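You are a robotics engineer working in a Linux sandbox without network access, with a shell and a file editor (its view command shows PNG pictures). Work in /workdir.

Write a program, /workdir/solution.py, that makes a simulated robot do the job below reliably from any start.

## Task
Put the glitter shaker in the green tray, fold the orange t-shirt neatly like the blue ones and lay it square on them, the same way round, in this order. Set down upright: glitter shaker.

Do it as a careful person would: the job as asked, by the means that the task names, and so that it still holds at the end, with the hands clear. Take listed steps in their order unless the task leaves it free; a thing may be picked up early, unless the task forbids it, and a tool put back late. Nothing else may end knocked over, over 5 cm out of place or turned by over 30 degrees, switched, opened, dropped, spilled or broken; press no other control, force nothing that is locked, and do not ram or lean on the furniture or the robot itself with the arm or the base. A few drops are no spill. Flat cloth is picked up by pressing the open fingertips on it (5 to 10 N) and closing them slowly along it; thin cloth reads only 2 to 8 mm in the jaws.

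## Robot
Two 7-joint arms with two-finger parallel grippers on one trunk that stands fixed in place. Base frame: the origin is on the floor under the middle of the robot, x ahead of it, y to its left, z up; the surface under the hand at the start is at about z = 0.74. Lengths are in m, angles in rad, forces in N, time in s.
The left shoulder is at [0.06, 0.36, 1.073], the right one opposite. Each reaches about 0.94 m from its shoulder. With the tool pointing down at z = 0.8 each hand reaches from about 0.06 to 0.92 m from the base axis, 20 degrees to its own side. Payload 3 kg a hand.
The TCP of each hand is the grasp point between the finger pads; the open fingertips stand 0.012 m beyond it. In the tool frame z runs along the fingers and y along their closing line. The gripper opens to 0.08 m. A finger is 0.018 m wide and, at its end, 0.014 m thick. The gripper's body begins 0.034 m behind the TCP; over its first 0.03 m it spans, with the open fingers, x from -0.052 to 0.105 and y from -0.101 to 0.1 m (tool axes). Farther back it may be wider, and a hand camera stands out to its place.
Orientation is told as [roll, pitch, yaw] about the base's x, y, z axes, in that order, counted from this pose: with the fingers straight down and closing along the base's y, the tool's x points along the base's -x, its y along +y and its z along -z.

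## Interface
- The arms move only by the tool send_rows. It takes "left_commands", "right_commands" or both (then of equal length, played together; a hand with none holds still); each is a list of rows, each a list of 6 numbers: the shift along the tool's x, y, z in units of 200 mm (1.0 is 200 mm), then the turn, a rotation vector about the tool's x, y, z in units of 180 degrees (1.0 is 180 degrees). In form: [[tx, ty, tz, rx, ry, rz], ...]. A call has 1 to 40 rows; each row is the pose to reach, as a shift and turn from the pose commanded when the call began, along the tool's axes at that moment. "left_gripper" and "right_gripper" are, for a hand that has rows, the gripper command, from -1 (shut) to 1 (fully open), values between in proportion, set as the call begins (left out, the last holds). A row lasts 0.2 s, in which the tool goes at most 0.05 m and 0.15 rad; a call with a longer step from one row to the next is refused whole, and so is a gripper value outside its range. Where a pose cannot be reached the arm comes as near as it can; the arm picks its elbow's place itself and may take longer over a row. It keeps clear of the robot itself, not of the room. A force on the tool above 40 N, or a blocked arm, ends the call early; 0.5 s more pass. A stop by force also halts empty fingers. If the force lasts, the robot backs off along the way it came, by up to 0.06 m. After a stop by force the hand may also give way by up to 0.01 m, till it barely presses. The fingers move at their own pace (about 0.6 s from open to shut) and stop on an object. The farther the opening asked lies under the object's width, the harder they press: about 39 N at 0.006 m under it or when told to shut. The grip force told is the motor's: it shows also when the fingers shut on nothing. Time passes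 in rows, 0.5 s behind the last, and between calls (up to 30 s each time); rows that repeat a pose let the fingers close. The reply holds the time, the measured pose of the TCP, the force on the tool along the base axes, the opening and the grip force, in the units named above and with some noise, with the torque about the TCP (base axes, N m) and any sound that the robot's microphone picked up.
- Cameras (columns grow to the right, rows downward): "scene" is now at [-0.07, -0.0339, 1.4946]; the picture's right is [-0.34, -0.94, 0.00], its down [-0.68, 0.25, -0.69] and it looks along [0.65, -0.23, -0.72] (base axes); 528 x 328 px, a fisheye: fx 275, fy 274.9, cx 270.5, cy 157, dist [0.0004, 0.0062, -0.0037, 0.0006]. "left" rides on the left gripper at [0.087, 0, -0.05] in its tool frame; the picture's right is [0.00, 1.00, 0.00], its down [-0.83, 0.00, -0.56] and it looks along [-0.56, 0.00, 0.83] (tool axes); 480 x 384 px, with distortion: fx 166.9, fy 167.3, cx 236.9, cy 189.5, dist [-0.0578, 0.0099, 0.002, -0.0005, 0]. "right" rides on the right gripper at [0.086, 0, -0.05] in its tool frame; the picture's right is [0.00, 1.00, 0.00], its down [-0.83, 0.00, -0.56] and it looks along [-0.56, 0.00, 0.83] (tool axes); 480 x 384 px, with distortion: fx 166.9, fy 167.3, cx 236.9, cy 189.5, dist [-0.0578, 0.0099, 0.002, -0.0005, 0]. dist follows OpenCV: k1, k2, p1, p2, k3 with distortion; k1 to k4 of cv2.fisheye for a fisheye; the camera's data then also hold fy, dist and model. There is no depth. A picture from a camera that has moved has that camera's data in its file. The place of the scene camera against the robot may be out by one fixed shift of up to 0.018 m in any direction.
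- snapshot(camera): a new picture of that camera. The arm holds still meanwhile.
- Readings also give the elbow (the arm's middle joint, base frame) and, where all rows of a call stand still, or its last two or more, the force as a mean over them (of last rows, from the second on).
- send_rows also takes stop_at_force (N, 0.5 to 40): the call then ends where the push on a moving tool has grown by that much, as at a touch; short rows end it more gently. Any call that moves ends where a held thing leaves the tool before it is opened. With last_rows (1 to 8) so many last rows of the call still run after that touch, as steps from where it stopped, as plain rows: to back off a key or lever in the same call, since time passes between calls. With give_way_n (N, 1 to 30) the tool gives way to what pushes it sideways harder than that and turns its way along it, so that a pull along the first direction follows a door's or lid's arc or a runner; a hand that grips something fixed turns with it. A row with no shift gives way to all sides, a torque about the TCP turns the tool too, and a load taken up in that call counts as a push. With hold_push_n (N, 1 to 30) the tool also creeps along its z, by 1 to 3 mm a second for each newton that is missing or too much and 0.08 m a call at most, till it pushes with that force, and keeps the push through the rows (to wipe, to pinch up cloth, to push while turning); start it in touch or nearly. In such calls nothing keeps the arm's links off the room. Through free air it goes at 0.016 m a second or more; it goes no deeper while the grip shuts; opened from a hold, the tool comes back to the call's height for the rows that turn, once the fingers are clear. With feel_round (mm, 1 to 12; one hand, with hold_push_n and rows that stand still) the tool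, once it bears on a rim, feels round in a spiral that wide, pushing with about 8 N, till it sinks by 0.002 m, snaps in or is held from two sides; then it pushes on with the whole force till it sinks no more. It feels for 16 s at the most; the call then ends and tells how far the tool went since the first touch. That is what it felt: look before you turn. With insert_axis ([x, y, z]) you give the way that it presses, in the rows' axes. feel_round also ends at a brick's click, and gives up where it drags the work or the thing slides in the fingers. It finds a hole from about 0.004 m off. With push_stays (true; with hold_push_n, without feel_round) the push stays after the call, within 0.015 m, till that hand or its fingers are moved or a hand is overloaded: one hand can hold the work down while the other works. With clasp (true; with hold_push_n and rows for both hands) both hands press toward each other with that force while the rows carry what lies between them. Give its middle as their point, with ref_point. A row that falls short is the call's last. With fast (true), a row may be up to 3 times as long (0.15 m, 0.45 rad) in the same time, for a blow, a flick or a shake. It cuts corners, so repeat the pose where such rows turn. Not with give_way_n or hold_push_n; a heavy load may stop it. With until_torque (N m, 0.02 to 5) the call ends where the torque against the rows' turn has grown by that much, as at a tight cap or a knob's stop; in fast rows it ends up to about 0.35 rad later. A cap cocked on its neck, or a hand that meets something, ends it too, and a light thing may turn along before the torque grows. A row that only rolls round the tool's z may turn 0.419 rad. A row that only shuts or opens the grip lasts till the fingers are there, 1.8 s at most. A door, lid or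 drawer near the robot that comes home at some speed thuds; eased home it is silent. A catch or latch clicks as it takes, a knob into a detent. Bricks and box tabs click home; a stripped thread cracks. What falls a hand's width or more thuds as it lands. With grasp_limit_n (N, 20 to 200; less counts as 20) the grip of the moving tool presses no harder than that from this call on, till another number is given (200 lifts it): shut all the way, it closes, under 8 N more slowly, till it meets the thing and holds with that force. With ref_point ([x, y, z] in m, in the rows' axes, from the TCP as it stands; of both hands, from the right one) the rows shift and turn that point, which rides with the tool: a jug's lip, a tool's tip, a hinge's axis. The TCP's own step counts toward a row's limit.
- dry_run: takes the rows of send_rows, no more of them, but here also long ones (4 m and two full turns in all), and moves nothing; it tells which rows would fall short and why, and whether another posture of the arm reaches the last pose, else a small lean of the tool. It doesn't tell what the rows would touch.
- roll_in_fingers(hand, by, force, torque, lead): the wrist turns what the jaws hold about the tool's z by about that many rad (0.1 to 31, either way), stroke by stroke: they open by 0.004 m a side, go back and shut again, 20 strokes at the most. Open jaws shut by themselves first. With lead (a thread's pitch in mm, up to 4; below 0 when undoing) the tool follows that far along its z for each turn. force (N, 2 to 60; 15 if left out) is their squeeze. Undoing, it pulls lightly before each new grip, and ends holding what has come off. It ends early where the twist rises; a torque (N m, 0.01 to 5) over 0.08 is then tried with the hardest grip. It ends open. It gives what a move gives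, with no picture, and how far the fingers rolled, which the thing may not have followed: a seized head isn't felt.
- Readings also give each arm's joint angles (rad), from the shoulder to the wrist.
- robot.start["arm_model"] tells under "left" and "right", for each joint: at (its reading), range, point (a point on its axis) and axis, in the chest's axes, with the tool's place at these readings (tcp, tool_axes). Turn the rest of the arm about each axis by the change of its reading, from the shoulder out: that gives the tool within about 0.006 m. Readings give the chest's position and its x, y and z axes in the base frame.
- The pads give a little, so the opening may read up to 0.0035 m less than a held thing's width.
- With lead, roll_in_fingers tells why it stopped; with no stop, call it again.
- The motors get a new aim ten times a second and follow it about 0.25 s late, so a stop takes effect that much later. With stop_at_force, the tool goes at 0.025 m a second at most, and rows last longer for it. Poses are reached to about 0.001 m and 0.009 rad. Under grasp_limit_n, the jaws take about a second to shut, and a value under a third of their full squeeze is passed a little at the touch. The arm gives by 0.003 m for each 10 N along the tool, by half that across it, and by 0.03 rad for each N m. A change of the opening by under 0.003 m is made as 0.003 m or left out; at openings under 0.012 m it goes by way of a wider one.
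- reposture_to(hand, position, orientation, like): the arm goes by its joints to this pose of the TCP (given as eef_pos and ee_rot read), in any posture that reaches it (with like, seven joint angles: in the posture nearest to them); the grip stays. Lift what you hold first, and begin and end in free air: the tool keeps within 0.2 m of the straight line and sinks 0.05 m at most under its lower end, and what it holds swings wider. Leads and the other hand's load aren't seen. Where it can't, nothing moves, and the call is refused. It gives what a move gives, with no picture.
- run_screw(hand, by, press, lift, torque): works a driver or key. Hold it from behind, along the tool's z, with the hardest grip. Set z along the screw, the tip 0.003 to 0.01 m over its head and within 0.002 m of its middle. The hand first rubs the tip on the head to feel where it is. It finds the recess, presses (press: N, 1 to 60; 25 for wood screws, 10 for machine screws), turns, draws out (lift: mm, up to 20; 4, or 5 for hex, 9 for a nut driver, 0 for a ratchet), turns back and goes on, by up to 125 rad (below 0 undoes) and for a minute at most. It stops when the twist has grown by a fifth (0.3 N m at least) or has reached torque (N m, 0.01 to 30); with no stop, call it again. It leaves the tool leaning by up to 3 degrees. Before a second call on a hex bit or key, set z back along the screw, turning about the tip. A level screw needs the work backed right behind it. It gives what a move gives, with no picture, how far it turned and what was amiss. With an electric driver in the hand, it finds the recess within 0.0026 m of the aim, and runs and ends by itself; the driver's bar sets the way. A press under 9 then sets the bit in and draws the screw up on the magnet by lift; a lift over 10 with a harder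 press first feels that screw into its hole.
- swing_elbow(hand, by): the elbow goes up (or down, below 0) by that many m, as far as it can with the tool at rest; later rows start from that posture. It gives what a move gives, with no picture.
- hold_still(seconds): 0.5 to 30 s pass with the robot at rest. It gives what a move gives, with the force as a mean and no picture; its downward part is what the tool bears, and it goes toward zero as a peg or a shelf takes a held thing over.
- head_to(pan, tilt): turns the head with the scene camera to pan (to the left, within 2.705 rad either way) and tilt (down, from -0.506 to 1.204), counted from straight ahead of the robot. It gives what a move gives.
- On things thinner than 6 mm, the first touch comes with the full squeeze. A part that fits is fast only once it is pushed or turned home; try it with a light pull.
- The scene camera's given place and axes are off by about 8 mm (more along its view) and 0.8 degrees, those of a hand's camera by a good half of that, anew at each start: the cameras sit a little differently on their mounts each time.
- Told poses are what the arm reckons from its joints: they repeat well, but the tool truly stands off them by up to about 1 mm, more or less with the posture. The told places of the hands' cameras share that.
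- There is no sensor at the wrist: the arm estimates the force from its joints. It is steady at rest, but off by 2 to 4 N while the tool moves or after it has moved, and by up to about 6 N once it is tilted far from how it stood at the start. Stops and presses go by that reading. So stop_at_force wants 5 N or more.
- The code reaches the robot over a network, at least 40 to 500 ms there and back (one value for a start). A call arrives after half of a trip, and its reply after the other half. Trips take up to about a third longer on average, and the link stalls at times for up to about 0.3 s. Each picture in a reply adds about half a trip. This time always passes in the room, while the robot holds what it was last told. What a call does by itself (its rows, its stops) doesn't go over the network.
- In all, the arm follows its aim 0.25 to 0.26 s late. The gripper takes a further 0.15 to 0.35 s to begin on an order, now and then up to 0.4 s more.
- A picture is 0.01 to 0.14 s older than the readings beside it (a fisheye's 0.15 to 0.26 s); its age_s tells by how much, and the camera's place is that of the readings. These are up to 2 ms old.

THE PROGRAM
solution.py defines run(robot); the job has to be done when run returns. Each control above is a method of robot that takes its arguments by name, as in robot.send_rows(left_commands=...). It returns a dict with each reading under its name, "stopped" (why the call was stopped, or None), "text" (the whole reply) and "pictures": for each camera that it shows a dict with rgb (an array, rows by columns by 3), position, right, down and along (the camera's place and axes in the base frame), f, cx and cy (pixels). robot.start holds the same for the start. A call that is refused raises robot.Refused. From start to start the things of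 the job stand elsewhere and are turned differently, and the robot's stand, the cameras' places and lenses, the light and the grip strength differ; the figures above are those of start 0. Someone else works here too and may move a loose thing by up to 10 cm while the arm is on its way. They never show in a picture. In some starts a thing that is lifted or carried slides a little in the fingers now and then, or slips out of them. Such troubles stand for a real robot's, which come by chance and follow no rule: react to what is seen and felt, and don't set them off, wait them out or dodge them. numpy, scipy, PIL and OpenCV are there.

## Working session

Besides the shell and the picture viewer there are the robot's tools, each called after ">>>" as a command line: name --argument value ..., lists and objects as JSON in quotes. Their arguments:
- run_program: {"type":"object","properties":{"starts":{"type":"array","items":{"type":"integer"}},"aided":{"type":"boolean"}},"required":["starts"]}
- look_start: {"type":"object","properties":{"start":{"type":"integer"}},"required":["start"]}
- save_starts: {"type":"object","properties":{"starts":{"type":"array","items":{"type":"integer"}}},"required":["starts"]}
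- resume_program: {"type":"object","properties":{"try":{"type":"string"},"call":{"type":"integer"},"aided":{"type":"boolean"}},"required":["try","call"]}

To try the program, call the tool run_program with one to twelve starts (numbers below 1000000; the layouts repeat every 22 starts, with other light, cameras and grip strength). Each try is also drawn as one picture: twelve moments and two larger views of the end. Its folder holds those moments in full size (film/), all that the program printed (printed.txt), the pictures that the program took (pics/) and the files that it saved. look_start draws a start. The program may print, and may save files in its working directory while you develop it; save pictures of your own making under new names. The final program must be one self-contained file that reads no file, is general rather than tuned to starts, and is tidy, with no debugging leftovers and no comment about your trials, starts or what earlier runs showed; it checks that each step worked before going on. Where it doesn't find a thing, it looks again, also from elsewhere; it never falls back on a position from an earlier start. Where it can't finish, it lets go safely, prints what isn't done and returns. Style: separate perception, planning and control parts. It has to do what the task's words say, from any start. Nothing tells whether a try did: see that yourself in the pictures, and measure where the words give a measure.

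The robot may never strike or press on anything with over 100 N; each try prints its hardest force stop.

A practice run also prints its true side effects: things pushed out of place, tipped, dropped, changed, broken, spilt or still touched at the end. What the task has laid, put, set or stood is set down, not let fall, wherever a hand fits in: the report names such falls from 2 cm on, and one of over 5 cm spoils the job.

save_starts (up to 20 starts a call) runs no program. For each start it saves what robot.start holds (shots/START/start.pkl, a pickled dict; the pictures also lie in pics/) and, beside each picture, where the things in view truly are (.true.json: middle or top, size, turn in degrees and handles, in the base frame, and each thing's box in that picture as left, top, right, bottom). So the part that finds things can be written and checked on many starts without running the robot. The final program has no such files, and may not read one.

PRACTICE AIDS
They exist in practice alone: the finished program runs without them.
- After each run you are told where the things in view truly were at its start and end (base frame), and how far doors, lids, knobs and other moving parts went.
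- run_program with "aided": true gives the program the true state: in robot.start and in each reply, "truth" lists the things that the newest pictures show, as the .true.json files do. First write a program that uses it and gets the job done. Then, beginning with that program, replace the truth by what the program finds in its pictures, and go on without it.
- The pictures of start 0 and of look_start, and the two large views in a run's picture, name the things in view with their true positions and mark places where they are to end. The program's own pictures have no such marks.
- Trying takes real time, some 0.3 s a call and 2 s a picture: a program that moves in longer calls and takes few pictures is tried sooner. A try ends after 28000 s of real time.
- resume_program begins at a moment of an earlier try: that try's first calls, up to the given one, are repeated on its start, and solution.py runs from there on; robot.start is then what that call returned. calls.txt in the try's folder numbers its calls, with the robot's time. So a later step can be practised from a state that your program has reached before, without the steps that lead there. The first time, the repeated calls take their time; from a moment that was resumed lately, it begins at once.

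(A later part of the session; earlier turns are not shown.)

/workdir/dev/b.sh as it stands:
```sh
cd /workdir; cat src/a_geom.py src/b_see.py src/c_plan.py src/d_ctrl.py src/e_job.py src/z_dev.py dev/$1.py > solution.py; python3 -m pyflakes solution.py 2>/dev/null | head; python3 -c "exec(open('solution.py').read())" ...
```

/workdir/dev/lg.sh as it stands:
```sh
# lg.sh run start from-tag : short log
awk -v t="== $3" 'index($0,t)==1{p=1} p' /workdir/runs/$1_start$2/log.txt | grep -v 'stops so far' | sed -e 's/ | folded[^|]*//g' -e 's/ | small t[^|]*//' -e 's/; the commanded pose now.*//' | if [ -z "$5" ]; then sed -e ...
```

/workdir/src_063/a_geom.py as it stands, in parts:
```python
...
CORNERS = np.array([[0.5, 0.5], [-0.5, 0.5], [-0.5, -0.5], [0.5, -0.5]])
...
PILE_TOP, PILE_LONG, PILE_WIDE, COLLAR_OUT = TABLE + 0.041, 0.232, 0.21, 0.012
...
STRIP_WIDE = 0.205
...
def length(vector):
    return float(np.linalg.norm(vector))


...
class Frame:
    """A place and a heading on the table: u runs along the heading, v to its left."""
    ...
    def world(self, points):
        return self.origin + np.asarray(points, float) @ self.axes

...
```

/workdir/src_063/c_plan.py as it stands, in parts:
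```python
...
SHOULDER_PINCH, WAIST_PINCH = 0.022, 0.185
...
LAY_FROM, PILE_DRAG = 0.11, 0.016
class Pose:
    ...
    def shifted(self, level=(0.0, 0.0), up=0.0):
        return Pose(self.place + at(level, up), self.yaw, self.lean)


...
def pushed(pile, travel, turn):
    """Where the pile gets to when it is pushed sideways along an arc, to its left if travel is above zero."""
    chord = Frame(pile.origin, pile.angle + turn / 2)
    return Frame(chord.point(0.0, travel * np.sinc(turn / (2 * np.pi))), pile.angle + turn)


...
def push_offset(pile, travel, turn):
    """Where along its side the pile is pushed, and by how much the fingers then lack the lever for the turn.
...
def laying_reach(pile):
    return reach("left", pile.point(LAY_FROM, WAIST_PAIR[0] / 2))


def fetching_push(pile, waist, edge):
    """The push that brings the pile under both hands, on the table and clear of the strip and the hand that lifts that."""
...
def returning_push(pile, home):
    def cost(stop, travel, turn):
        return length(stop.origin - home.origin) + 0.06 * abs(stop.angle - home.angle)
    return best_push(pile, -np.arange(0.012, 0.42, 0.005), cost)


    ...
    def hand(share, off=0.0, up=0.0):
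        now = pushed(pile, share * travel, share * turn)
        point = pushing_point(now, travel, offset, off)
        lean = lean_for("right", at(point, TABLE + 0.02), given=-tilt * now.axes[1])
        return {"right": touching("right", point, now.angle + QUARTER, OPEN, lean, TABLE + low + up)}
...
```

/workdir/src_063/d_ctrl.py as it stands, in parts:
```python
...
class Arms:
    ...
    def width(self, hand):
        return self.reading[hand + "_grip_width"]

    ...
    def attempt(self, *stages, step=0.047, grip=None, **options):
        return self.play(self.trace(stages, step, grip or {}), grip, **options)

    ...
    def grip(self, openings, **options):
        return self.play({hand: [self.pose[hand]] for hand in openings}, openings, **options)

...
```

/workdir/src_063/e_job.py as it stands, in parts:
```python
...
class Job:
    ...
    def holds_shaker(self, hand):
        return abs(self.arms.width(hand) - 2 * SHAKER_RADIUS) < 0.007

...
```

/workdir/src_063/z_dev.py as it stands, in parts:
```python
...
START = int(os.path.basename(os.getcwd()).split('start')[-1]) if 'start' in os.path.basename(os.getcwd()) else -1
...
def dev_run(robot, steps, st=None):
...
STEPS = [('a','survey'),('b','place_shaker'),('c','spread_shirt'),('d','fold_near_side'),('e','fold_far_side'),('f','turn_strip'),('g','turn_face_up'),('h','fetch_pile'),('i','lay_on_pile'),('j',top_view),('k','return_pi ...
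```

>>> run_program --starts '[1012,2013,3014,4015,5016,6017,7018,8019,9020,10021,11022,12023]' --aided true

```text
start 1012: the program ran to its end; ended at 50 s after 28 calls; force stops 0; side effects: none; picture: runs/064_start1012/film.png
truly, at the start (base frame, m): glitter shaker middle [0.706, -0.282, 0.766], turned 119.0 degrees; green tray top [0.74, 0.353, 0.744], turned -93.0 degrees; orange t-shirt middle [0.704, 0.06, 0.75], its own corners (two of the hem, then the upper outer ends) [[0.644, 0.157, 0.767], [0.622, 0.117, 0.742], [0.71, 0.245, 0.758], [0.664, -0.209, 0.741]], the middle of its top edge [0.67, -0.019, 0.772], 42% lying open; small tray middle [0.74, 0.353, 0.752], turned -93.0 degrees; folded blue t-shirt middle [0.719, -0.49, 0.771], turned -92.0 degrees; folded blue t-shirt middle [0.728, -0.501, 0.75], turned -95.0 degrees
truly, at the end (base frame, m): glitter shaker middle [0.732, 0.351, 0.77], turned 167.0 degrees; green tray top [0.74, 0.353, 0.744], turned -93.0 degrees; orange t-shirt middle [0.704, 0.06, 0.75], its own corners (two of the hem, then the upper outer ends) [[0.644, 0.157, 0.767], [0.622, 0.117, 0.742], [0.71, 0.245, 0.758], [0.664, -0.209, 0.741]], the middle of its top edge [0.67, -0.019, 0.772], 42% lying open; small tray middle [0.74, 0.353, 0.752], turned -93.0 degrees; folded blue t-shirt middle [0.719, -0.49, 0.771], turned -92.0 degrees; folded blue t-shirt middle [0.728, -0.501, 0.75], turned -95.0 degrees
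DONE
r low 0.001 w0.035; l low -0.001 w0.035

start 2013: the program ran to its end; ended at 46 s after 31 calls; force stops 0; side effects: none; picture: runs/064_start2013/film.png
truly, at the start (base frame, m): glitter shaker middle [0.636, -0.3, 0.766], turned 109.0 degrees; green tray top [0.789, 0.354, 0.744], turned -108.0 degrees; orange t-shirt middle [0.71, 0.067, 0.75], its own corners (two of the hem, then the upper outer ends) [[0.64, 0.157, 0.767], [0.622, 0.115, 0.742], [0.697, 0.252, 0.758], [0.699, -0.205, 0.741]], the middle of its top edge [0.685, -0.015, 0.772], 42% lying open; small tray middle [0.789, 0.354, 0.752], turned -108.0 degrees; folded blue t-shirt middle [0.676, -0.474, 0.771], turned -82.0 degrees; folded blue t-shirt middle [0.69, -0.475, 0.75], turned -84.0 degrees
truly, at the end (base frame, m): glitter shaker middle [0.786, 0.356, 0.77], turned 128.0 degrees; green tray top [0.789, 0.354, 0.744], turned -108.0 degrees; orange t-shirt middle [0.71, 0.067, 0.75], its own corners (two of the hem, then the upper outer ends) [[0.64, 0.157, 0.767], [0.622, 0.115, 0.742], [0.697, 0.252, 0.758], [0.699, -0.205, 0.741]], the middle of its top edge [0.685, -0.015, 0.772], 42% lying open; small tray middle [0.789, 0.354, 0.752], turned -108.0 degrees; folded blue t-shirt middle [0.676, -0.474, 0.771], turned -82.0 degrees; folded blue t-shirt middle [0.69, -0.475, 0.75], turned -84.0 degrees
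DONE
r low 0.000 w0.035; l low -0.001 w0.035

start 3014: the program ran to its end; ended at 52 s after 28 calls; force stops 0; side effects: none; picture: runs/064_start3014/film.png
truly, at the start (base frame, m): glitter shaker middle [0.706, -0.282, 0.766], turned 119.0 degrees; green tray top [0.74, 0.353, 0.744], turned -93.0 degrees; orange t-shirt middle [0.704, 0.06, 0.75], its own corners (two of the hem, then the upper outer ends) [[0.644, 0.157, 0.767], [0.622, 0.117, 0.742], [0.71, 0.245, 0.758], [0.664, -0.209, 0.741]], the middle of its top edge [0.67, -0.019, 0.772], 42% lying open; folded blue t-shirt middle [0.719, -0.49, 0.771], turned -92.0 degrees; folded blue t-shirt middle [0.728, -0.501, 0.75], turned -95.0 degrees; small tray middle [0.74, 0.353, 0.752], turned -93.0 degrees
truly, at the end (base frame, m): glitter shaker middle [0.731, 0.351, 0.77], turned 147.0 degrees; green tray top [0.74, 0.353, 0.744], turned -93.0 degrees; orange t-shirt middle [0.704, 0.06, 0.75], its own corners (two of the hem, then the upper outer ends) [[0.644, 0.157, 0.767], [0.622, 0.117, 0.742], [0.71, 0.245, 0.758], [0.664, -0.209, 0.741]], the middle of its top edge [0.67, -0.019, 0.772], 42% lying open; small tray middle [0.74, 0.353, 0.752], turned -93.0 degrees; folded blue t-shirt middle [0.719, -0.49, 0.771], turned -92.0 degrees; folded blue t-shirt middle [0.728, -0.501, 0.75], turned -95.0 degrees
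DONE
r low 0.000 w0.035; l low 0.001 w0.035

start 4015: the program ran to its end; ended at 53 s after 28 calls; force stops 0; side effects: none; picture: runs/064_start4015/film.png
truly, at the start (base frame, m): glitter shaker middle [0.636, -0.3, 0.766], turned 109.0 degrees; green tray top [0.789, 0.354, 0.744], turned -108.0 degrees; orange t-shirt middle [0.71, 0.067, 0.75], its own corners (two of the hem, then the upper outer ends) [[0.64, 0.157, 0.767], [0.622, 0.115, 0.742], [0.697, 0.252, 0.758], [0.699, -0.205, 0.741]], the middle of its top edge [0.685, -0.015, 0.772], 42% lying open; small tray middle [0.789, 0.354, 0.752], turned -108.0 degrees; folded blue t-shirt middle [0.676, -0.474, 0.771], turned -82.0 degrees; folded blue t-shirt middle [0.69, -0.475, 0.75], turned -84.0 degrees
truly, at the end (base frame, m): glitter shaker middle [0.783, 0.353, 0.77], turned 128.0 degrees; green tray top [0.789, 0.354, 0.744], turned -108.0 degrees; orange t-shirt middle [0.71, 0.067, 0.75], its own corners (two of the hem, then the upper outer ends) [[0.64, 0.157, 0.767], [0.622, 0.115, 0.742], [0.697, 0.252, 0.758], [0.699, -0.205, 0.741]], the middle of its top edge [0.685, -0.015, 0.772], 42% lying open; small tray middle [0.789, 0.354, 0.752], turned -108.0 degrees; folded blue t-shirt middle [0.676, -0.474, 0.771], turned -82.0 degrees; folded blue t-shirt middle [0.69, -0.475, 0.75], turned -84.0 degrees
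DONE
r low -0.000 w0.035; l low -0.001 w0.035

start 5016: the program ran to its end; ended at 48 s after 28 calls; force stops 0; side effects: none; picture: runs/064_start5016/film.png
truly, at the start (base frame, m): glitter shaker middle [0.706, -0.282, 0.766], turned 119.0 degrees; green tray top [0.74, 0.353, 0.744], turned -93.0 degrees; orange t-shirt middle [0.704, 0.06, 0.75], its own corners (two of the hem, then the upper outer ends) [[0.644, 0.157, 0.767], [0.622, 0.117, 0.742], [0.71, 0.245, 0.758], [0.664, -0.209, 0.741]], the middle of its top edge [0.67, -0.019, 0.772], 42% lying open; small tray middle [0.74, 0.353, 0.752], turned -93.0 degrees; folded blue t-shirt middle [0.719, -0.49, 0.771], turned -92.0 degrees
truly, at the end (base frame, m): glitter shaker middle [0.733, 0.353, 0.77], turned 147.0 degrees; green tray top [0.74, 0.353, 0.744], turned -93.0 degrees; orange t-shirt middle [0.704, 0.06, 0.75], its own corners (two of the hem, then the upper outer ends) [[0.644, 0.157, 0.767], [0.622, 0.117, 0.742], [0.71, 0.245, 0.758], [0.664, -0.209, 0.741]], the middle of its top edge [0.67, -0.019, 0.772], 42% lying open; small tray middle [0.74, 0.353, 0.752], turned -93.0 degrees; folded blue t-shirt middle [0.719, -0.49, 0.771], turned -92.0 degrees; folded blue t-shirt middle [0.728, -0.501, 0.75], turned -95.0 degrees
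DONE
r low -0.000 w0.035; l low -0.000 w0.035

start 6017: the program ran to its end; ended at 52 s after 34 calls; force stops 0; side effects: none; picture: runs/064_start6017/film.png
truly, at the start (base frame, m): glitter shaker middle [0.636, -0.3, 0.766], turned 109.0 degrees; green tray top [0.789, 0.354, 0.744], turned -108.0 degrees; orange t-shirt middle [0.71, 0.067, 0.75], its own corners (two of the hem, then the upper outer ends) [[0.64, 0.157, 0.767], [0.622, 0.115, 0.742], [0.697, 0.252, 0.758], [0.699, -0.205, 0.741]], the middle of its top edge [0.685, -0.015, 0.772], 42% lying open; small tray middle [0.789, 0.354, 0.752], turned -108.0 degrees; folded blue t-shirt middle [0.676, -0.474, 0.771], turned -82.0 degrees; folded blue t-shirt middle [0.69, -0.475, 0.75], turned -84.0 degrees
truly, at the end (base frame, m): glitter shaker middle [0.785, 0.355, 0.77], turned 37.0 degrees; green tray top [0.789, 0.354, 0.744], turned -108.0 degrees; orange t-shirt middle [0.71, 0.067, 0.75], its own corners (two of the hem, then the upper outer ends) [[0.64, 0.157, 0.767], [0.622, 0.115, 0.742], [0.697, 0.252, 0.758], [0.699, -0.205, 0.741]], the middle of its top edge [0.685, -0.015, 0.772], 42% lying open; small tray middle [0.789, 0.354, 0.752], turned -108.0 degrees; folded blue t-shirt middle [0.676, -0.474, 0.771], turned -82.0 degrees; folded blue t-shirt middle [0.69, -0.475, 0.75], turned -84.0 degrees
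DONE
r miss 0.055; r miss 0.019; r low 0.001 w0.035; l low 0.000 w0.035

start 7018: the program ran to its end; ended at 44 s after 28 calls; force stops 0; side effects: none; picture: runs/064_start7018/film.png
truly, at the start (base frame, m): glitter shaker middle [0.706, -0.282, 0.766], turned 119.0 degrees; green tray top [0.74, 0.353, 0.744], turned -93.0 degrees; orange t-shirt middle [0.704, 0.06, 0.75], its own corners (two of the hem, then the upper outer ends) [[0.644, 0.157, 0.767], [0.622, 0.117, 0.742], [0.71, 0.245, 0.758], [0.664, -0.209, 0.741]], the middle of its top edge [0.67, -0.019, 0.772], 42% lying open; small tray middle [0.74, 0.353, 0.752], turned -93.0 degrees
truly, at the end (base frame, m): glitter shaker middle [0.734, 0.353, 0.77], turned 168.0 degrees; green tray top [0.74, 0.353, 0.744], turned -93.0 degrees; orange t-shirt middle [0.704, 0.06, 0.75], its own corners (two of the hem, then the upper outer ends) [[0.644, 0.157, 0.767], [0.622, 0.117, 0.742], [0.71, 0.245, 0.758], [0.664, -0.209, 0.741]], the middle of its top edge [0.67, -0.019, 0.772], 42% lying open; small tray middle [0.74, 0.353, 0.752], turned -93.0 degrees; folded blue t-shirt middle [0.719, -0.49, 0.771], turned -92.0 degrees; folded blue t-shirt middle [0.728, -0.501, 0.75], turned -95.0 degrees
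DONE
r low 0.000 w0.035; l low 0.001 w0.035

start 8019: the program ran to its end; ended at 55 s after 28 calls; force stops 0; side effects: none; picture: runs/064_start8019/film.png
truly, at the start (base frame, m): glitter shaker middle [0.636, -0.3, 0.766], turned 109.0 degrees; green tray top [0.789, 0.354, 0.744], turned -108.0 degrees; orange t-shirt middle [0.71, 0.067, 0.75], its own corners (two of the hem, then the upper outer ends) [[0.64, 0.157, 0.767], [0.622, 0.115, 0.742], [0.697, 0.252, 0.758], [0.699, -0.205, 0.741]], the middle of its top edge [0.685, -0.015, 0.772], 42% lying open; folded blue t-shirt middle [0.676, -0.474, 0.771], turned -82.0 degrees; small tray middle [0.789, 0.354, 0.752], turned -108.0 degrees; folded blue t-shirt middle [0.69, -0.475, 0.75], turned -84.0 degrees
truly, at the end (base frame, m): glitter shaker middle [0.782, 0.357, 0.77], turned 128.0 degrees; green tray top [0.789, 0.354, 0.744], turned -108.0 degrees; orange t-shirt middle [0.71, 0.067, 0.75], its own corners (two of the hem, then the upper outer ends) [[0.64, 0.157, 0.767], [0.622, 0.115, 0.742], [0.697, 0.252, 0.758], [0.699, -0.205, 0.741]], the middle of its top edge [0.685, -0.015, 0.772], 42% lying open; small tray middle [0.789, 0.354, 0.752], turned -108.0 degrees; folded blue t-shirt middle [0.676, -0.474, 0.771], turned -82.0 degrees; folded blue t-shirt middle [0.69, -0.475, 0.75], turned -84.0 degrees
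DONE
r low 0.000 w0.035; l low 0.000 w0.035

start 9020: the program ran to its end; ended at 42 s after 28 calls; force stops 0; side effects: none; picture: runs/064_start9020/film.png
truly, at the start (base frame, m): glitter shaker middle [0.706, -0.282, 0.766], turned 119.0 degrees; green tray top [0.74, 0.353, 0.744], turned -93.0 degrees; orange t-shirt middle [0.704, 0.06, 0.75], its own corners (two of the hem, then the upper outer ends) [[0.644, 0.157, 0.767], [0.622, 0.117, 0.742], [0.71, 0.245, 0.758], [0.664, -0.209, 0.741]], the middle of its top edge [0.67, -0.019, 0.772], 42% lying open; folded blue t-shirt middle [0.719, -0.49, 0.771], turned -92.0 degrees; folded blue t-shirt middle [0.728, -0.501, 0.75], turned -95.0 degrees; small tray middle [0.74, 0.353, 0.752], turned -93.0 degrees
truly, at the end (base frame, m): glitter shaker middle [0.735, 0.352, 0.77], turned 167.0 degrees; green tray top [0.74, 0.353, 0.744], turned -93.0 degrees; orange t-shirt middle [0.704, 0.06, 0.75], its own corners (two of the hem, then the upper outer ends) [[0.644, 0.157, 0.767], [0.622, 0.117, 0.742], [0.71, 0.245, 0.758], [0.664, -0.209, 0.741]], the middle of its top edge [0.67, -0.019, 0.772], 42% lying open; small tray middle [0.74, 0.353, 0.752], turned -93.0 degrees; folded blue t-shirt middle [0.719, -0.49, 0.771], turned -92.0 degrees; folded blue t-shirt middle [0.728, -0.501, 0.75], turned -95.0 degrees
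DONE
r low 0.000 w0.035; l low -0.001 w0.035

start 10021: the program ran to its end; ended at 42 s after 28 calls; force stops 0; side effects: none; picture: runs/064_start10021/film.png
truly, at the start (base frame, m): glitter shaker middle [0.636, -0.3, 0.766], turned 109.0 degrees; green tray top [0.789, 0.354, 0.744], turned -108.0 degrees; orange t-shirt middle [0.71, 0.067, 0.75], its own corners (two of the hem, then the upper outer ends) [[0.64, 0.157, 0.767], [0.622, 0.115, 0.742], [0.697, 0.252, 0.758], [0.699, -0.205, 0.741]], the middle of its top edge [0.685, -0.015, 0.772], 42% lying open; folded blue t-shirt middle [0.676, -0.474, 0.771], turned -82.0 degrees; small tray middle [0.789, 0.354, 0.752], turned -108.0 degrees; folded blue t-shirt middle [0.69, -0.475, 0.75], turned -84.0 degrees
truly, at the end (base frame, m): glitter shaker middle [0.784, 0.354, 0.77], turned 128.0 degrees; green tray top [0.789, 0.354, 0.744], turned -108.0 degrees; orange t-shirt middle [0.71, 0.067, 0.75], its own corners (two of the hem, then the upper outer ends) [[0.64, 0.157, 0.767], [0.622, 0.115, 0.742], [0.697, 0.252, 0.758], [0.699, -0.205, 0.741]], the middle of its top edge [0.685, -0.015, 0.772], 42% lying open; small tray middle [0.789, 0.354, 0.752], turned -108.0 degrees; folded blue t-shirt middle [0.676, -0.474, 0.771], turned -82.0 degrees; folded blue t-shirt middle [0.69, -0.475, 0.75], turned -84.0 degrees
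DONE
r low 0.000 w0.035; l low 0.000 w0.035

start 11022: the program ran to its end; ended at 45 s after 28 calls; force stops 0; side effects: none; picture: runs/064_start11022/film.png
truly, at the start (base frame, m): glitter shaker middle [0.706, -0.282, 0.766], turned 119.0 degrees; green tray top [0.74, 0.353, 0.744], turned -93.0 degrees; orange t-shirt middle [0.704, 0.06, 0.75], its own corners (two of the hem, then the upper outer ends) [[0.644, 0.157, 0.767], [0.622, 0.117, 0.742], [0.71, 0.245, 0.758], [0.664, -0.209, 0.741]], the middle of its top edge [0.67, -0.019, 0.772], 42% lying open; small tray middle [0.74, 0.353, 0.752], turned -93.0 degrees
truly, at the end (base frame, m): glitter shaker middle [0.736, 0.351, 0.77], turned 166.0 degrees; green tray top [0.74, 0.353, 0.744], turned -93.0 degrees; orange t-shirt middle [0.704, 0.06, 0.75], its own corners (two of the hem, then the upper outer ends) [[0.644, 0.157, 0.767], [0.622, 0.117, 0.742], [0.71, 0.245, 0.758], [0.664, -0.209, 0.741]], the middle of its top edge [0.67, -0.019, 0.772], 42% lying open; small tray middle [0.74, 0.353, 0.752], turned -93.0 degrees; folded blue t-shirt middle [0.719, -0.49, 0.771], turned -92.0 degrees; folded blue t-shirt middle [0.728, -0.501, 0.75], turned -95.0 degrees
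DONE
r low 0.008 w0.035; l low 0.001 w0.035

start 12023: the program ran to its end; ended at 50 s after 28 calls; force stops 0; side effects: none; picture: runs/064_start12023/film.png
truly, at the start (base frame, m): glitter shaker middle [0.636, -0.3, 0.766], turned 109.0 degrees; green tray top [0.789, 0.354, 0.744], turned -108.0 degrees; orange t-shirt middle [0.71, 0.067, 0.75], its own corners (two of the hem, then the upper outer ends) [[0.64, 0.157, 0.767], [0.622, 0.115, 0.742], [0.697, 0.252, 0.758], [0.699, -0.205, 0.741]], the middle of its top edge [0.685, -0.015, 0.772], 42% lying open; small tray middle [0.789, 0.354, 0.752], turned -108.0 degrees; folded blue t-shirt middle [0.676, -0.474, 0.771], turned -82.0 degrees
truly, at the end (base frame, m): glitter shaker middle [0.785, 0.352, 0.77], turned 128.0 degrees; green tray top [0.789, 0.354, 0.744], turned -108.0 degrees; orange t-shirt middle [0.71, 0.067, 0.75], its own corners (two of the hem, then the upper outer ends) [[0.64, 0.157, 0.767], [0.622, 0.115, 0.742], [0.697, 0.252, 0.758], [0.699, -0.205, 0.741]], the middle of its top edge [0.685, -0.015, 0.772], 42% lying open; small tray middle [0.789, 0.354, 0.752], turned -108.0 degrees; folded blue t-shirt middle [0.676, -0.474, 0.771], turned -82.0 degrees; folded blue t-shirt middle [0.69, -0.475, 0.75], turned -84.0 degrees
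DONE
r low 0.000 w0.035; l low -0.000 w0.035
```

```bash
cd /workdir; for s in 221 222 224 225 220; do echo -n "$s: "; awk '{printf "%s", ($4=="snapshot"?"P":".")} END{print ""}' runs/063_start$s/calls.txt; done; head -30 runs/063_start222/calls.txt | tr '\n' ';'; W=170 bash dev/lg.sh 064 11022 b 30 x | grep -v '^$' | cut -c1-170
```

```text
221: .PPP..P........PP.P..P.....P.........P.............P..........P......P..........P..P.....P............P......P.PP.
222: .PPP.PP..P........PP.P..P.....P..P..........P.............P.........P.......P..........P..P.....P............P......P.PP.
224: .PPP..P........PP.P..P......P..P.........P.............P.........P.......P..........P..P.....P............P......P.PP.
225: .PPP..P.........P........PP.P..P......P.........P.............P.........P.......P..........P..P.....P............P......P.PP.
220: .PPP..P.........P........PP.P..P.....P.........P.............P.........P.......P..........P..P.....P............P......P.PP.
1 2.4 s send_rows;2 2.5 s snapshot;3 2.8 s snapshot;4 3.0 s snapshot;5 4.3 s send_rows;6 4.4 s snapshot;7 4.7 s snapshot;8 6.0 s send_rows;9 9.0 s send_rows;10 9.1 s snapshot;11 10.5 s send_rows;12 13.1 s send_rows;13 16.1 s send_rows;14 20.4 s send_rows;15 23.3 s send_rows;16 25.3 s send_rows;17 26.9 s send_rows;18 28.1 s send_rows;19 28.2 s snapshot;20 28.4 s snapshot;21 31.4 s send_rows;22 31.6 s snapshot;23 35.6 s send_rows;24 37.8 s send_rows;25 37.9 s snapshot;26 39.4 s send_rows;27 41.0 s send_rows;28 43.6 s send_rows;29 44.6 s send_rows;30 46.6 s send_rows;== b call 4 real 6
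  5 PIC b0r glitter [0.706, -0.282, 0.766] 119.0 0 | shirt ABCD [[0.644, 0.157, 0.767], [0.622, 0.117, 0.742], [0.71, 0.245, 0.758], [0.664, -0.209, 0.741]] N [0.67, -0.0
  6 t5 n1 l[0.5803, 0.4, 1.0198] F[-0.4, -0.7, 0.7] w0.08
  7 t7 n7 r[0.7055, -0.2797, 0.848] F[-1.5, -0.9, -0.8] w0.08
  8 PIC b1r glitter [0.706, -0.282, 0.766] 119.0 0 | shirt ABCD [[0.644, 0.157, 0.767], [0.622, 0.117, 0.742], [0.71, 0.245, 0.758], [0.664, -0.209, 0.741]] N [0.67, -0.0
  9 t9 n2 r[0.7069, -0.2821, 0.8115] F[0.6, 1.5, -1.8] w0.08
  10 t12 n10 r[0.7064, -0.2821, 0.7659] F[-0.8, 0.2, -1.7] w0.08
  11 t13 n1 r[0.7063, -0.2821, 0.7658] F[-0.7, 0.3, -1.8] w0.035
  12 t15 n7 r[0.5792, -0.2301, 0.8007] F[-0.7, 1.4, -1.9] w0.035
  13 t18 n11 r[0.5801, -0.2299, 0.7737] F[-1.1, 0.3, -1.0] w0.035
  >> stopped in row 9 (right hand): the force on the tool changed by as much as was asked
  14 t19 n1 r[0.579, -0.2299, 0.7739] F[-1.5, 0.2, -0.8] w0.058
  15 t21 n5 r[0.579, -0.2296, 0.8837] F[-0.4, 0.8, -1.5] w0.058
  16 t23 n6 r[0.6199, -0.4389, 1.0198] F[1.1, -0.9, -1.2] w0.058
  17 t27 n16 l[0.5799, -0.2306, 0.8498] F[-2.4, -0.5, 1.4] w0.08
  18 PIC b2l glitter [0.577, -0.23, 0.766] 146.0 0 | shirt ABCD [[0.644, 0.157, 0.767], [0.622, 0.117, 0.742], [0.71, 0.245, 0.758], [0.664, -0.209, 0.741]] N [0.67, -0.0
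  19 t29 n2 l[0.5784, -0.2324, 0.8112] F[-2.0, 0.7, 1.2] w0.08
  20 t31 n10 l[0.5788, -0.2322, 0.7666] F[0.3, -0.9, 0.7] w0.08
  21 t33 n1 l[0.5789, -0.2321, 0.7667] F[0.3, -0.8, 0.8] w0.035
  22 t37 n16 l[0.7385, 0.3511, 0.8047] F[0.4, -0.4, 1.3] w0.035
  23 t40 n11 l[0.7385, 0.3511, 0.7707] F[-0.7, 0.3, 2.1] w0.035
  >> stopped in row 11 (left hand): the force on the tool changed by as much as was asked
  24 t41 n1 l[0.7385, 0.3511, 0.7706] F[-0.8, 0.3, 1.5] w0.058
  25 t43 n5 l[0.7374, 0.3513, 0.8804] F[0.1, 0.2, 0.9] w0.058
  26 t44 n3 l[0.6741, 0.3507, 0.9693] F[-1.3, -0.4, 0.9] w0.08
  27 PIC b3l glitter [0.736, 0.351, 0.77] 166.0 0 | shirt ABCD [[0.644, 0.157, 0.767], [0.622, 0.117, 0.742], [0.71, 0.245, 0.758], [0.664, -0.209, 0.741]] N [0.67, -0.01
  28 PIC b4l glitter [0.736, 0.351, 0.77] 166.0 0 | shirt ABCD [[0.644, 0.157, 0.767], [0.622, 0.117, 0.742], [0.71, 0.245, 0.758], [0.664, -0.209, 0.741]] N [0.67, -0.01
DONE real 66
```

```bash
cd /workdir; cat > dev/t10.py <<'EOF'
NOTES = []
_low = Job.lower_shaker
FIRST = [True]
def lower(self, hand, spot, floor):
    arms = self.arms
    if FIRST[0] and (hand == 'left' or START % 4 == 0):
        FIRST[0] = False
        held = arms.pose[hand]; kind = START % 4
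        if kind in (0, 1):
            arms.attempt({hand: held.shifted(up=0.02 + 0.02 * kind)}); arms.grip({hand: 0.045})
        else:
            share = (0.15, 0.5)[kind - 2]; d = spot - held.place[:2]; e = d / length(d)
            arms.attempt({hand: held.shifted(up=0.065)}, {hand: held.shifted(share * d - 0.05 * e, 0.065)})
            arms.attempt({hand: held.shifted(share * d + 0.12 * e, 0.065)}, grip={hand: 0.045})
        arms.grip({hand: 0.0}); NOTES.append('drop %d w%.3f' % (kind, arms.width(hand)))
        if not self.holds_shaker(hand): return 0.0
    r = _low(self, hand, spot, floor); NOTES.append('%s low %.3f w%.3f' % (hand[0], r, self.arms.width(hand))); return r
Job.lower_shaker = lower
_take = Job.take_shaker
def take(self, hand, foot, tilt):
    r = _take(self, hand, foot, tilt)
    if r is not None: NOTES.append('%s miss %.3f' % (hand[0], length(r - foot)))
    return r
Job.take_shaker = take
def run(robot):
    dev_run(robot, STEPS[:2]); print(*NOTES, sep='; ')
EOF
bash dev/b.sh t10
```

```text
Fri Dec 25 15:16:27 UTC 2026
```

>>> run_program --starts '[0,1,2,3,5,6,7,10]' --aided true

```text
start 0: the program ran to its end; ended at 47 s after 31 calls; force stops 0; side effects: none; picture: runs/065_start0/film.png
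truly, at the start (base frame, m): glitter shaker middle [0.706, -0.282, 0.766], turned 119.0 degrees; green tray top [0.74, 0.353, 0.744], turned -93.0 degrees; orange t-shirt middle [0.704, 0.06, 0.75], its own corners (two of the hem, then the upper outer ends) [[0.644, 0.157, 0.767], [0.622, 0.117, 0.742], [0.71, 0.245, 0.758], [0.664, -0.209, 0.741]], the middle of its top edge [0.67, -0.019, 0.772], 42% lying open; small tray middle [0.74, 0.353, 0.752], turned -93.0 degrees
truly, at the end (base frame, m): glitter shaker middle [0.738, 0.352, 0.77], turned 166.0 degrees; green tray top [0.74, 0.353, 0.744], turned -93.0 degrees; orange t-shirt middle [0.704, 0.06, 0.75], its own corners (two of the hem, then the upper outer ends) [[0.644, 0.157, 0.767], [0.622, 0.117, 0.742], [0.71, 0.245, 0.758], [0.664, -0.209, 0.741]], the middle of its top edge [0.67, -0.019, 0.772], 42% lying open; small tray middle [0.74, 0.353, 0.752], turned -93.0 degrees; folded blue t-shirt middle [0.719, -0.49, 0.771], turned -92.0 degrees; folded blue t-shirt middle [0.728, -0.501, 0.75], turned -95.0 degrees
DONE
drop 0 w0.037; r low 0.020 w0.037; l low -0.000 w0.035

start 1: the program ran to its end; ended at 53 s after 33 calls; force stops 0; side effects: none; picture: runs/065_start1/film.png
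truly, at the start (base frame, m): glitter shaker middle [0.626, -0.147, 0.766], turned 40.0 degrees; green tray top [0.696, 0.459, 0.744], turned -90.0 degrees; orange t-shirt middle [0.681, 0.139, 0.75], its own corners (two of the hem, then the upper outer ends) [[0.613, 0.23, 0.767], [0.594, 0.188, 0.742], [0.671, 0.324, 0.757], [0.665, -0.133, 0.741]], the middle of its top edge [0.654, 0.058, 0.772], 42% lying open; folded blue t-shirt middle [0.697, -0.363, 0.771], turned -82.0 degrees; folded blue t-shirt middle [0.711, -0.364, 0.75], turned -85.0 degrees; small tray middle [0.696, 0.459, 0.752], turned -90.0 degrees
truly, at the end (base frame, m): glitter shaker middle [0.692, 0.456, 0.77], turned 11.0 degrees; green tray top [0.696, 0.459, 0.744], turned -90.0 degrees; orange t-shirt middle [0.681, 0.139, 0.75], its own corners (two of the hem, then the upper outer ends) [[0.613, 0.23, 0.767], [0.594, 0.188, 0.742], [0.671, 0.324, 0.757], [0.665, -0.133, 0.741]], the middle of its top edge [0.654, 0.058, 0.772], 42% lying open; small tray middle [0.696, 0.459, 0.752], turned -90.0 degrees; folded blue t-shirt middle [0.697, -0.363, 0.771], turned -82.0 degrees; folded blue t-shirt middle [0.711, -0.364, 0.75], turned -85.0 degrees
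DONE
drop 1 w0.000; l low -0.000 w0.035

start 2: the program ran to its end; ended at 189 s after 123 calls; force stops 0; side effects: hs glitter was dropped, not set down; glitter shaker was let fall 6 cm into its place; picture: runs/065_start2/film.png
truly, at the start (base frame, m): glitter shaker middle [0.601, -0.095, 0.766], turned 126.0 degrees; green tray top [0.816, 0.404, 0.744], turned -93.0 degrees; orange t-shirt middle [0.703, 0.163, 0.75], its own corners (two of the hem, then the upper outer ends) [[0.64, 0.257, 0.767], [0.619, 0.216, 0.742], [0.704, 0.347, 0.758], [0.672, -0.108, 0.741]], the middle of its top edge [0.672, 0.083, 0.772], 42% lying open; folded blue t-shirt middle [0.715, -0.383, 0.771], turned -82.0 degrees; small tray middle [0.816, 0.404, 0.752], turned -93.0 degrees; folded blue t-shirt middle [0.728, -0.383, 0.75], turned -84.0 degrees
truly, at the end (base frame, m): glitter shaker middle [0.612, 0.022, 0.759], turned -166.0 degrees; green tray top [0.816, 0.404, 0.744], turned -93.0 degrees; orange t-shirt middle [0.703, 0.163, 0.75], its own corners (two of the hem, then the upper outer ends) [[0.64, 0.257, 0.767], [0.619, 0.216, 0.742], [0.704, 0.347, 0.758], [0.672, -0.108, 0.741]], the middle of its top edge [0.672, 0.083, 0.772], 42% lying open; small tray middle [0.816, 0.404, 0.752], turned -93.0 degrees; folded blue t-shirt middle [0.715, -0.383, 0.771], turned -82.0 degrees; folded blue t-shirt middle [0.728, -0.383, 0.75], turned -84.0 degrees
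FAIL b Trouble('the shaker is not in the tray')
drop 2 w0.000; l miss 0.000; l miss 0.001; l miss 0.000; l miss 0.000; l miss 0.000; l miss 0.001; l miss 0.001; l miss 0.000; l miss 0.001; l miss 0.001; l miss 0.001

start 3: the program ran to its end; ended at 64 s after 42 calls; force stops 0; side effects: none; picture: runs/065_start3/film.png
truly, at the start (base frame, m): glitter shaker middle [0.651, -0.239, 0.766], turned -115.0 degrees; green tray top [0.706, 0.353, 0.744], turned -100.0 degrees; orange t-shirt middle [0.744, 0.058, 0.75], its own corners (two of the hem, then the upper outer ends) [[0.685, 0.155, 0.767], [0.662, 0.115, 0.742], [0.752, 0.243, 0.758], [0.703, -0.211, 0.741]], the middle of its top edge [0.71, -0.021, 0.772], 42% lying open; small tray middle [0.706, 0.353, 0.752], turned -100.0 degrees; folded blue t-shirt middle [0.81, -0.46, 0.771], turned -93.0 degrees
truly, at the end (base frame, m): glitter shaker middle [0.703, 0.352, 0.77], turned -142.0 degrees; green tray top [0.706, 0.353, 0.744], turned -100.0 degrees; orange t-shirt middle [0.744, 0.058, 0.75], its own corners (two of the hem, then the upper outer ends) [[0.685, 0.155, 0.767], [0.662, 0.115, 0.742], [0.752, 0.243, 0.758], [0.703, -0.211, 0.741]], the middle of its top edge [0.71, -0.021, 0.772], 42% lying open; small tray middle [0.706, 0.353, 0.752], turned -100.0 degrees; folded blue t-shirt middle [0.81, -0.46, 0.771], turned -93.0 degrees; folded blue t-shirt middle [0.819, -0.471, 0.75], turned -95.0 degrees
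DONE
r low 0.000 w0.035; drop 3 w0.000; l low 0.000 w0.035

start 5: the program ran to its end; ended at 84 s after 49 calls; force stops 0; side effects: none; picture: runs/065_start5/film.png
truly, at the start (base frame, m): glitter shaker middle [0.62, -0.21, 0.766], turned -159.0 degrees; green tray top [0.716, 0.352, 0.744], turned -115.0 degrees; orange t-shirt middle [0.713, 0.041, 0.75], its own corners (two of the hem, then the upper outer ends) [[0.647, 0.133, 0.767], [0.627, 0.091, 0.742], [0.706, 0.226, 0.758], [0.694, -0.231, 0.741]], the middle of its top edge [0.686, -0.04, 0.772], 42% lying open; small tray middle [0.716, 0.352, 0.752], turned -115.0 degrees; folded blue t-shirt middle [0.832, -0.44, 0.771], turned -86.0 degrees; folded blue t-shirt middle [0.844, -0.445, 0.75], turned -89.0 degrees
truly, at the end (base frame, m): glitter shaker middle [0.715, 0.353, 0.77], turned -172.0 degrees; green tray top [0.716, 0.352, 0.744], turned -115.0 degrees; orange t-shirt middle [0.713, 0.041, 0.75], its own corners (two of the hem, then the upper outer ends) [[0.647, 0.133, 0.767], [0.627, 0.091, 0.742], [0.706, 0.226, 0.758], [0.694, -0.231, 0.741]], the middle of its top edge [0.686, -0.04, 0.772], 42% lying open; small tray middle [0.716, 0.352, 0.752], turned -115.0 degrees; folded blue t-shirt middle [0.832, -0.44, 0.771], turned -86.0 degrees; folded blue t-shirt middle [0.844, -0.445, 0.75], turned -89.0 degrees
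DONE
l miss 0.011; r low 0.001 w0.035; drop 1 w0.000; l miss 0.013; l low 0.002 w0.035

start 6: the program ran to its end; ended at 70 s after 43 calls; force stops 0; side effects: none; picture: runs/065_start6/film.png
truly, at the start (base frame, m): glitter shaker middle [0.662, -0.22, 0.766], turned 36.0 degrees; green tray top [0.736, 0.392, 0.744], turned -91.0 degrees; orange t-shirt middle [0.785, 0.103, 0.75], its own corners (two of the hem, then the upper outer ends) [[0.719, 0.195, 0.767], [0.7, 0.154, 0.742], [0.779, 0.288, 0.758], [0.765, -0.169, 0.741]], the middle of its top edge [0.758, 0.022, 0.772], 42% lying open; small tray middle [0.736, 0.392, 0.752], turned -91.0 degrees
truly, at the end (base frame, m): glitter shaker middle [0.731, 0.393, 0.77], turned 36.0 degrees; green tray top [0.736, 0.392, 0.744], turned -91.0 degrees; orange t-shirt middle [0.785, 0.103, 0.75], its own corners (two of the hem, then the upper outer ends) [[0.719, 0.195, 0.767], [0.7, 0.154, 0.742], [0.779, 0.288, 0.758], [0.765, -0.169, 0.741]], the middle of its top edge [0.758, 0.022, 0.772], 42% lying open; small tray middle [0.736, 0.392, 0.752], turned -91.0 degrees; folded blue t-shirt middle [0.722, -0.433, 0.771], turned -106.0 degrees; folded blue t-shirt middle [0.729, -0.445, 0.75], turned -108.0 degrees
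DONE
r low 0.000 w0.035; drop 2 w0.000; l low 0.000 w0.035

start 7: the program ran to its end; ended at 86 s after 42 calls; force stops 0; side effects: none; picture: runs/065_start7/film.png
truly, at the start (base frame, m): glitter shaker middle [0.628, -0.2, 0.766], turned -127.0 degrees; green tray top [0.749, 0.37, 0.744], turned -69.0 degrees; orange t-shirt middle [0.815, 0.041, 0.75], its own corners (two of the hem, then the upper outer ends) [[0.745, 0.131, 0.767], [0.727, 0.089, 0.742], [0.802, 0.226, 0.758], [0.804, -0.231, 0.741]], the middle of its top edge [0.79, -0.041, 0.772], 42% lying open; small tray middle [0.749, 0.37, 0.752], turned -69.0 degrees; folded blue t-shirt middle [0.714, -0.446, 0.771], turned -91.0 degrees; folded blue t-shirt middle [0.724, -0.455, 0.75], turned -94.0 degrees
truly, at the end (base frame, m): glitter shaker middle [0.748, 0.367, 0.77], turned -156.0 degrees; green tray top [0.749, 0.37, 0.744], turned -69.0 degrees; orange t-shirt middle [0.815, 0.041, 0.75], its own corners (two of the hem, then the upper outer ends) [[0.745, 0.131, 0.767], [0.727, 0.089, 0.742], [0.802, 0.226, 0.757], [0.804, -0.231, 0.741]], the middle of its top edge [0.79, -0.041, 0.772], 42% lying open; small tray middle [0.749, 0.37, 0.752], turned -69.0 degrees; folded blue t-shirt middle [0.714, -0.446, 0.771], turned -91.0 degrees; folded blue t-shirt middle [0.724, -0.455, 0.75], turned -94.0 degrees
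DONE
r low 0.000 w0.035; drop 3 w0.000; l low 0.000 w0.035

start 10: the program ran to its end; ended at 70 s after 45 calls; force stops 0; side effects: none; picture: runs/065_start10/film.png
truly, at the start (base frame, m): glitter shaker middle [0.734, -0.351, 0.766], turned 2.0 degrees; green tray top [0.616, 0.283, 0.744], turned -90.0 degrees; orange t-shirt middle [0.725, -0.001, 0.75], its own corners (two of the hem, then the upper outer ends) [[0.665, 0.096, 0.767], [0.643, 0.056, 0.742], [0.732, 0.184, 0.758], [0.685, -0.27, 0.741]], the middle of its top edge [0.691, -0.08, 0.772], 42% lying open; small tray middle [0.616, 0.283, 0.752], turned -90.0 degrees
truly, at the end (base frame, m): glitter shaker middle [0.612, 0.283, 0.77], turned 11.0 degrees; green tray top [0.616, 0.283, 0.744], turned -90.0 degrees; orange t-shirt middle [0.725, -0.001, 0.75], its own corners (two of the hem, then the upper outer ends) [[0.665, 0.096, 0.767], [0.643, 0.056, 0.742], [0.732, 0.184, 0.758], [0.685, -0.27, 0.741]], the middle of its top edge [0.691, -0.08, 0.772], 42% lying open; small tray middle [0.616, 0.283, 0.752], turned -90.0 degrees; folded blue t-shirt middle [0.804, -0.514, 0.771], turned -88.0 degrees; folded blue t-shirt middle [0.813, -0.52, 0.75], turned -90.0 degrees
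DONE
r low -0.000 w0.035; drop 2 w0.000; l miss 0.009; l low -0.000 w0.035
```

```bash
cd /workdir; cat > tmp/mc.py <<'EOF'
exec(open('/workdir/src/a_geom.py').read()+open('/workdir/src/b_see.py').read()+open('/workdir/src/c_plan.py').read())
from multiprocessing import Pool
np.set_printoptions(precision=3,suppress=True)
def real(pile,tr,tu):
    lack=push_offset(pile,tr,tu)[1]
    if lack>0: tu=tu-np.sign(tu)*min(abs(tu),lack*abs(tr)/PILE_DRAG)
    return pushed(pile,tr,tu)
def one(k):
    r=np.random.default_rng(k); edge=r.choice([0.51,0.56]); wy=r.uniform(0.02,0.09)
    home=Frame([r.uniform(edge+0.16,0.86),r.uniform(-0.57,-0.36)-(0.09-wy)*0.7],np.radians(r.uniform(-32,32)))
    waist=Frame([0.06+np.sqrt(0.855**2-(wy-0.08+0.36)**2)-WAIST_PINCH,wy],0); pile=home; n=0
    for n in range(1,5):
        pile=real(pile,*fetching_push(pile,waist,edge))
        if laying_reach(pile)<0.89: break
    rr=laying_reach(pile); stop=pile; c=stop.world(CORNERS*[PILE_LONG,PILE_WIDE]); m=0
    for m in range(1,4):
        pile=real(pile,*returning_push(pile,home))
        if length(pile.origin-home.origin)<0.03 and abs(pile.angle-home.angle)<0.35: break
    return (*home.origin,np.degrees(home.angle),edge,wy,n,rr,np.degrees(stop.angle),edge-c[:,0].min(),wy-STRIP_WIDE/2-c[:,1].max(),m,length(pile.origin-home.origin),np.degrees(pile.angle-home.angle))
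with Pool(4) as p: R=np.array(p.map(one,range(300)))
print('multi',(R[:,5]>1).mean(),'fail',(R[:,6]>0.89).mean(),'back multi',(R[:,10]>1).mean(),'back fail',((R[:,11]>0.03)|(abs(R[:,12])>20)).mean(),'over max',R[:,8].max(),'gap min',R[:,9].min())
print(R[(R[:,5]>1)|(R[:,10]>1)][:30])
EOF
nproc; time python3 tmp/mc.py
```

```text
2
multi 0.3933333333333333 fail 0.21 back multi 0.06 back fail 0.04666666666666667 over max 0.06878048754402144 gap min -0.04604952438612202
[[  0.834  -0.585   6.406   0.56    0.041   4.      0.964  -0.469  -0.115
   -0.012   1.      0.017   3.438]
 [  0.832  -0.485 -25.976   0.56    0.037   4.      1.16  -25.538  -0.245
   -0.012   1.      0.013   0.437]
 [  0.857  -0.577   6.871   0.56    0.056   4.      0.971  -0.005  -0.133
   -0.012   1.      0.024   4.03 ]
 [  0.792  -0.519 -28.548   0.56    0.077   4.      0.974   3.656  -0.134
    0.008   3.      0.059  30.486]
 [  0.829  -0.528 -12.789   0.56    0.083   4.      0.965   1.192  -0.13
    0.005   1.      0.013  13.981]
 [  0.836  -0.577   0.819   0.56    0.035   4.      1.002   0.819  -0.152
   -0.005   1.      0.001   0.   ]
 [  0.784  -0.589 -22.533   0.51    0.055   1.      0.866  41.066  -0.06
    0.03    3.      0.05   15.821]
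 [  0.834  -0.522 -27.059   0.56    0.08    4.      1.207 -32.216  -0.3
    0.001   1.      0.02   -1.375]
 [  0.798  -0.534 -18.244   0.56    0.031   3.      0.882  36.792  -0.027
   -0.005   1.      0.022   9.344]
 [  0.805  -0.571   8.366   0.51    0.062   4.      0.873  23.836  -0.078
   -0.022   1.      0.005 -12.032]
 [  0.75   -0.542 -31.87    0.56    0.02    2.      0.885  36.885  -0.01
    0.015   1.      0.003   3.438]
 [  0.827  -0.569 -28.787   0.56    0.082   4.      1.237 -33.944  -0.33
    0.005   2.      0.025   0.988]
 [  0.793  -0.538 -23.73    0.56    0.055   3.      0.885  35.04   -0.044
   -0.008   3.      0.069  21.534]
 [  0.814  -0.516  11.355   0.56    0.025   4.      0.863  31.606  -0.011
   -0.034   1.      0.004 -10.689]
 [  0.847  -0.538   5.682   0.56    0.06    4.      0.972   0.525  -0.135
   -0.009   1.      0.024  -2.824]
 [  0.848  -0.398 -25.806   0.51    0.052   4.      1.156 -30.962  -0.305
   -0.046   1.      0.001   3.782]
 [  0.84   -0.515  11.712   0.51    0.048   4.      0.882  27.085  -0.096
   -0.044   1.      0.003 -12.129]
 [  0.852  -0.572  12.193   0.56    0.069   4.      0.865  27.663  -0.038
   -0.044   2.      0.008   0.   ]
 [  0.833  -0.451 -25.973   0.51    0.051   4.      1.153 -27.206  -0.29
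   -0.01    1.      0.012   0.185]
 [  0.777  -0.403 -21.612   0.56    0.038   4.      0.883  30.607  -0.04
   -0.033   1.      0.005   5.592]
 [  0.827  -0.423   0.655   0.56    0.057   3.      0.879  35.853  -0.038
   -0.005   1.      0.002  -0.898]
 [  0.797  -0.374 -16.843   0.56    0.078   4.      0.885  26.129  -0.06
   -0.036   1.      0.007   6.066]
 [  0.793  -0.59    3.219   0.56    0.06    2.      0.89   18.661  -0.012
    0.028   1.      0.003  -0.027]
 [  0.766  -0.388 -25.291   0.56    0.07    3.      0.885  27.58   -0.043
   -0.01    1.      0.002   4.743]
 [  0.856  -0.466   2.83    0.51    0.021   4.      1.014   1.111  -0.215
   -0.018   1.      0.007  -1.719]
 [  0.83   -0.525  -6.795   0.51    0.053   4.      0.915  23.857  -0.124
   -0.029   1.      0.007  -0.08 ]
 [  0.818  -0.522  12.367   0.51    0.072   3.      0.873  22.68   -0.078
   -0.012   1.      0.002  -8.594]
 [  0.834  -0.439  -1.499   0.51    0.057   4.      0.88   31.701  -0.097
   -0.032   1.      0.003   0.541]
 [  0.827  -0.46  -18.933   0.56    0.057   4.      1.018   1.069  -0.18
   -0.001   3.      0.046  20.002]
 [  0.758  -0.397 -17.927   0.56    0.041   2.      0.87   36.555  -0.009
    0.009   1.      0.001   2.916]]
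real	3m9.653s
user	6m12.499s
sys	0m0.325s
```

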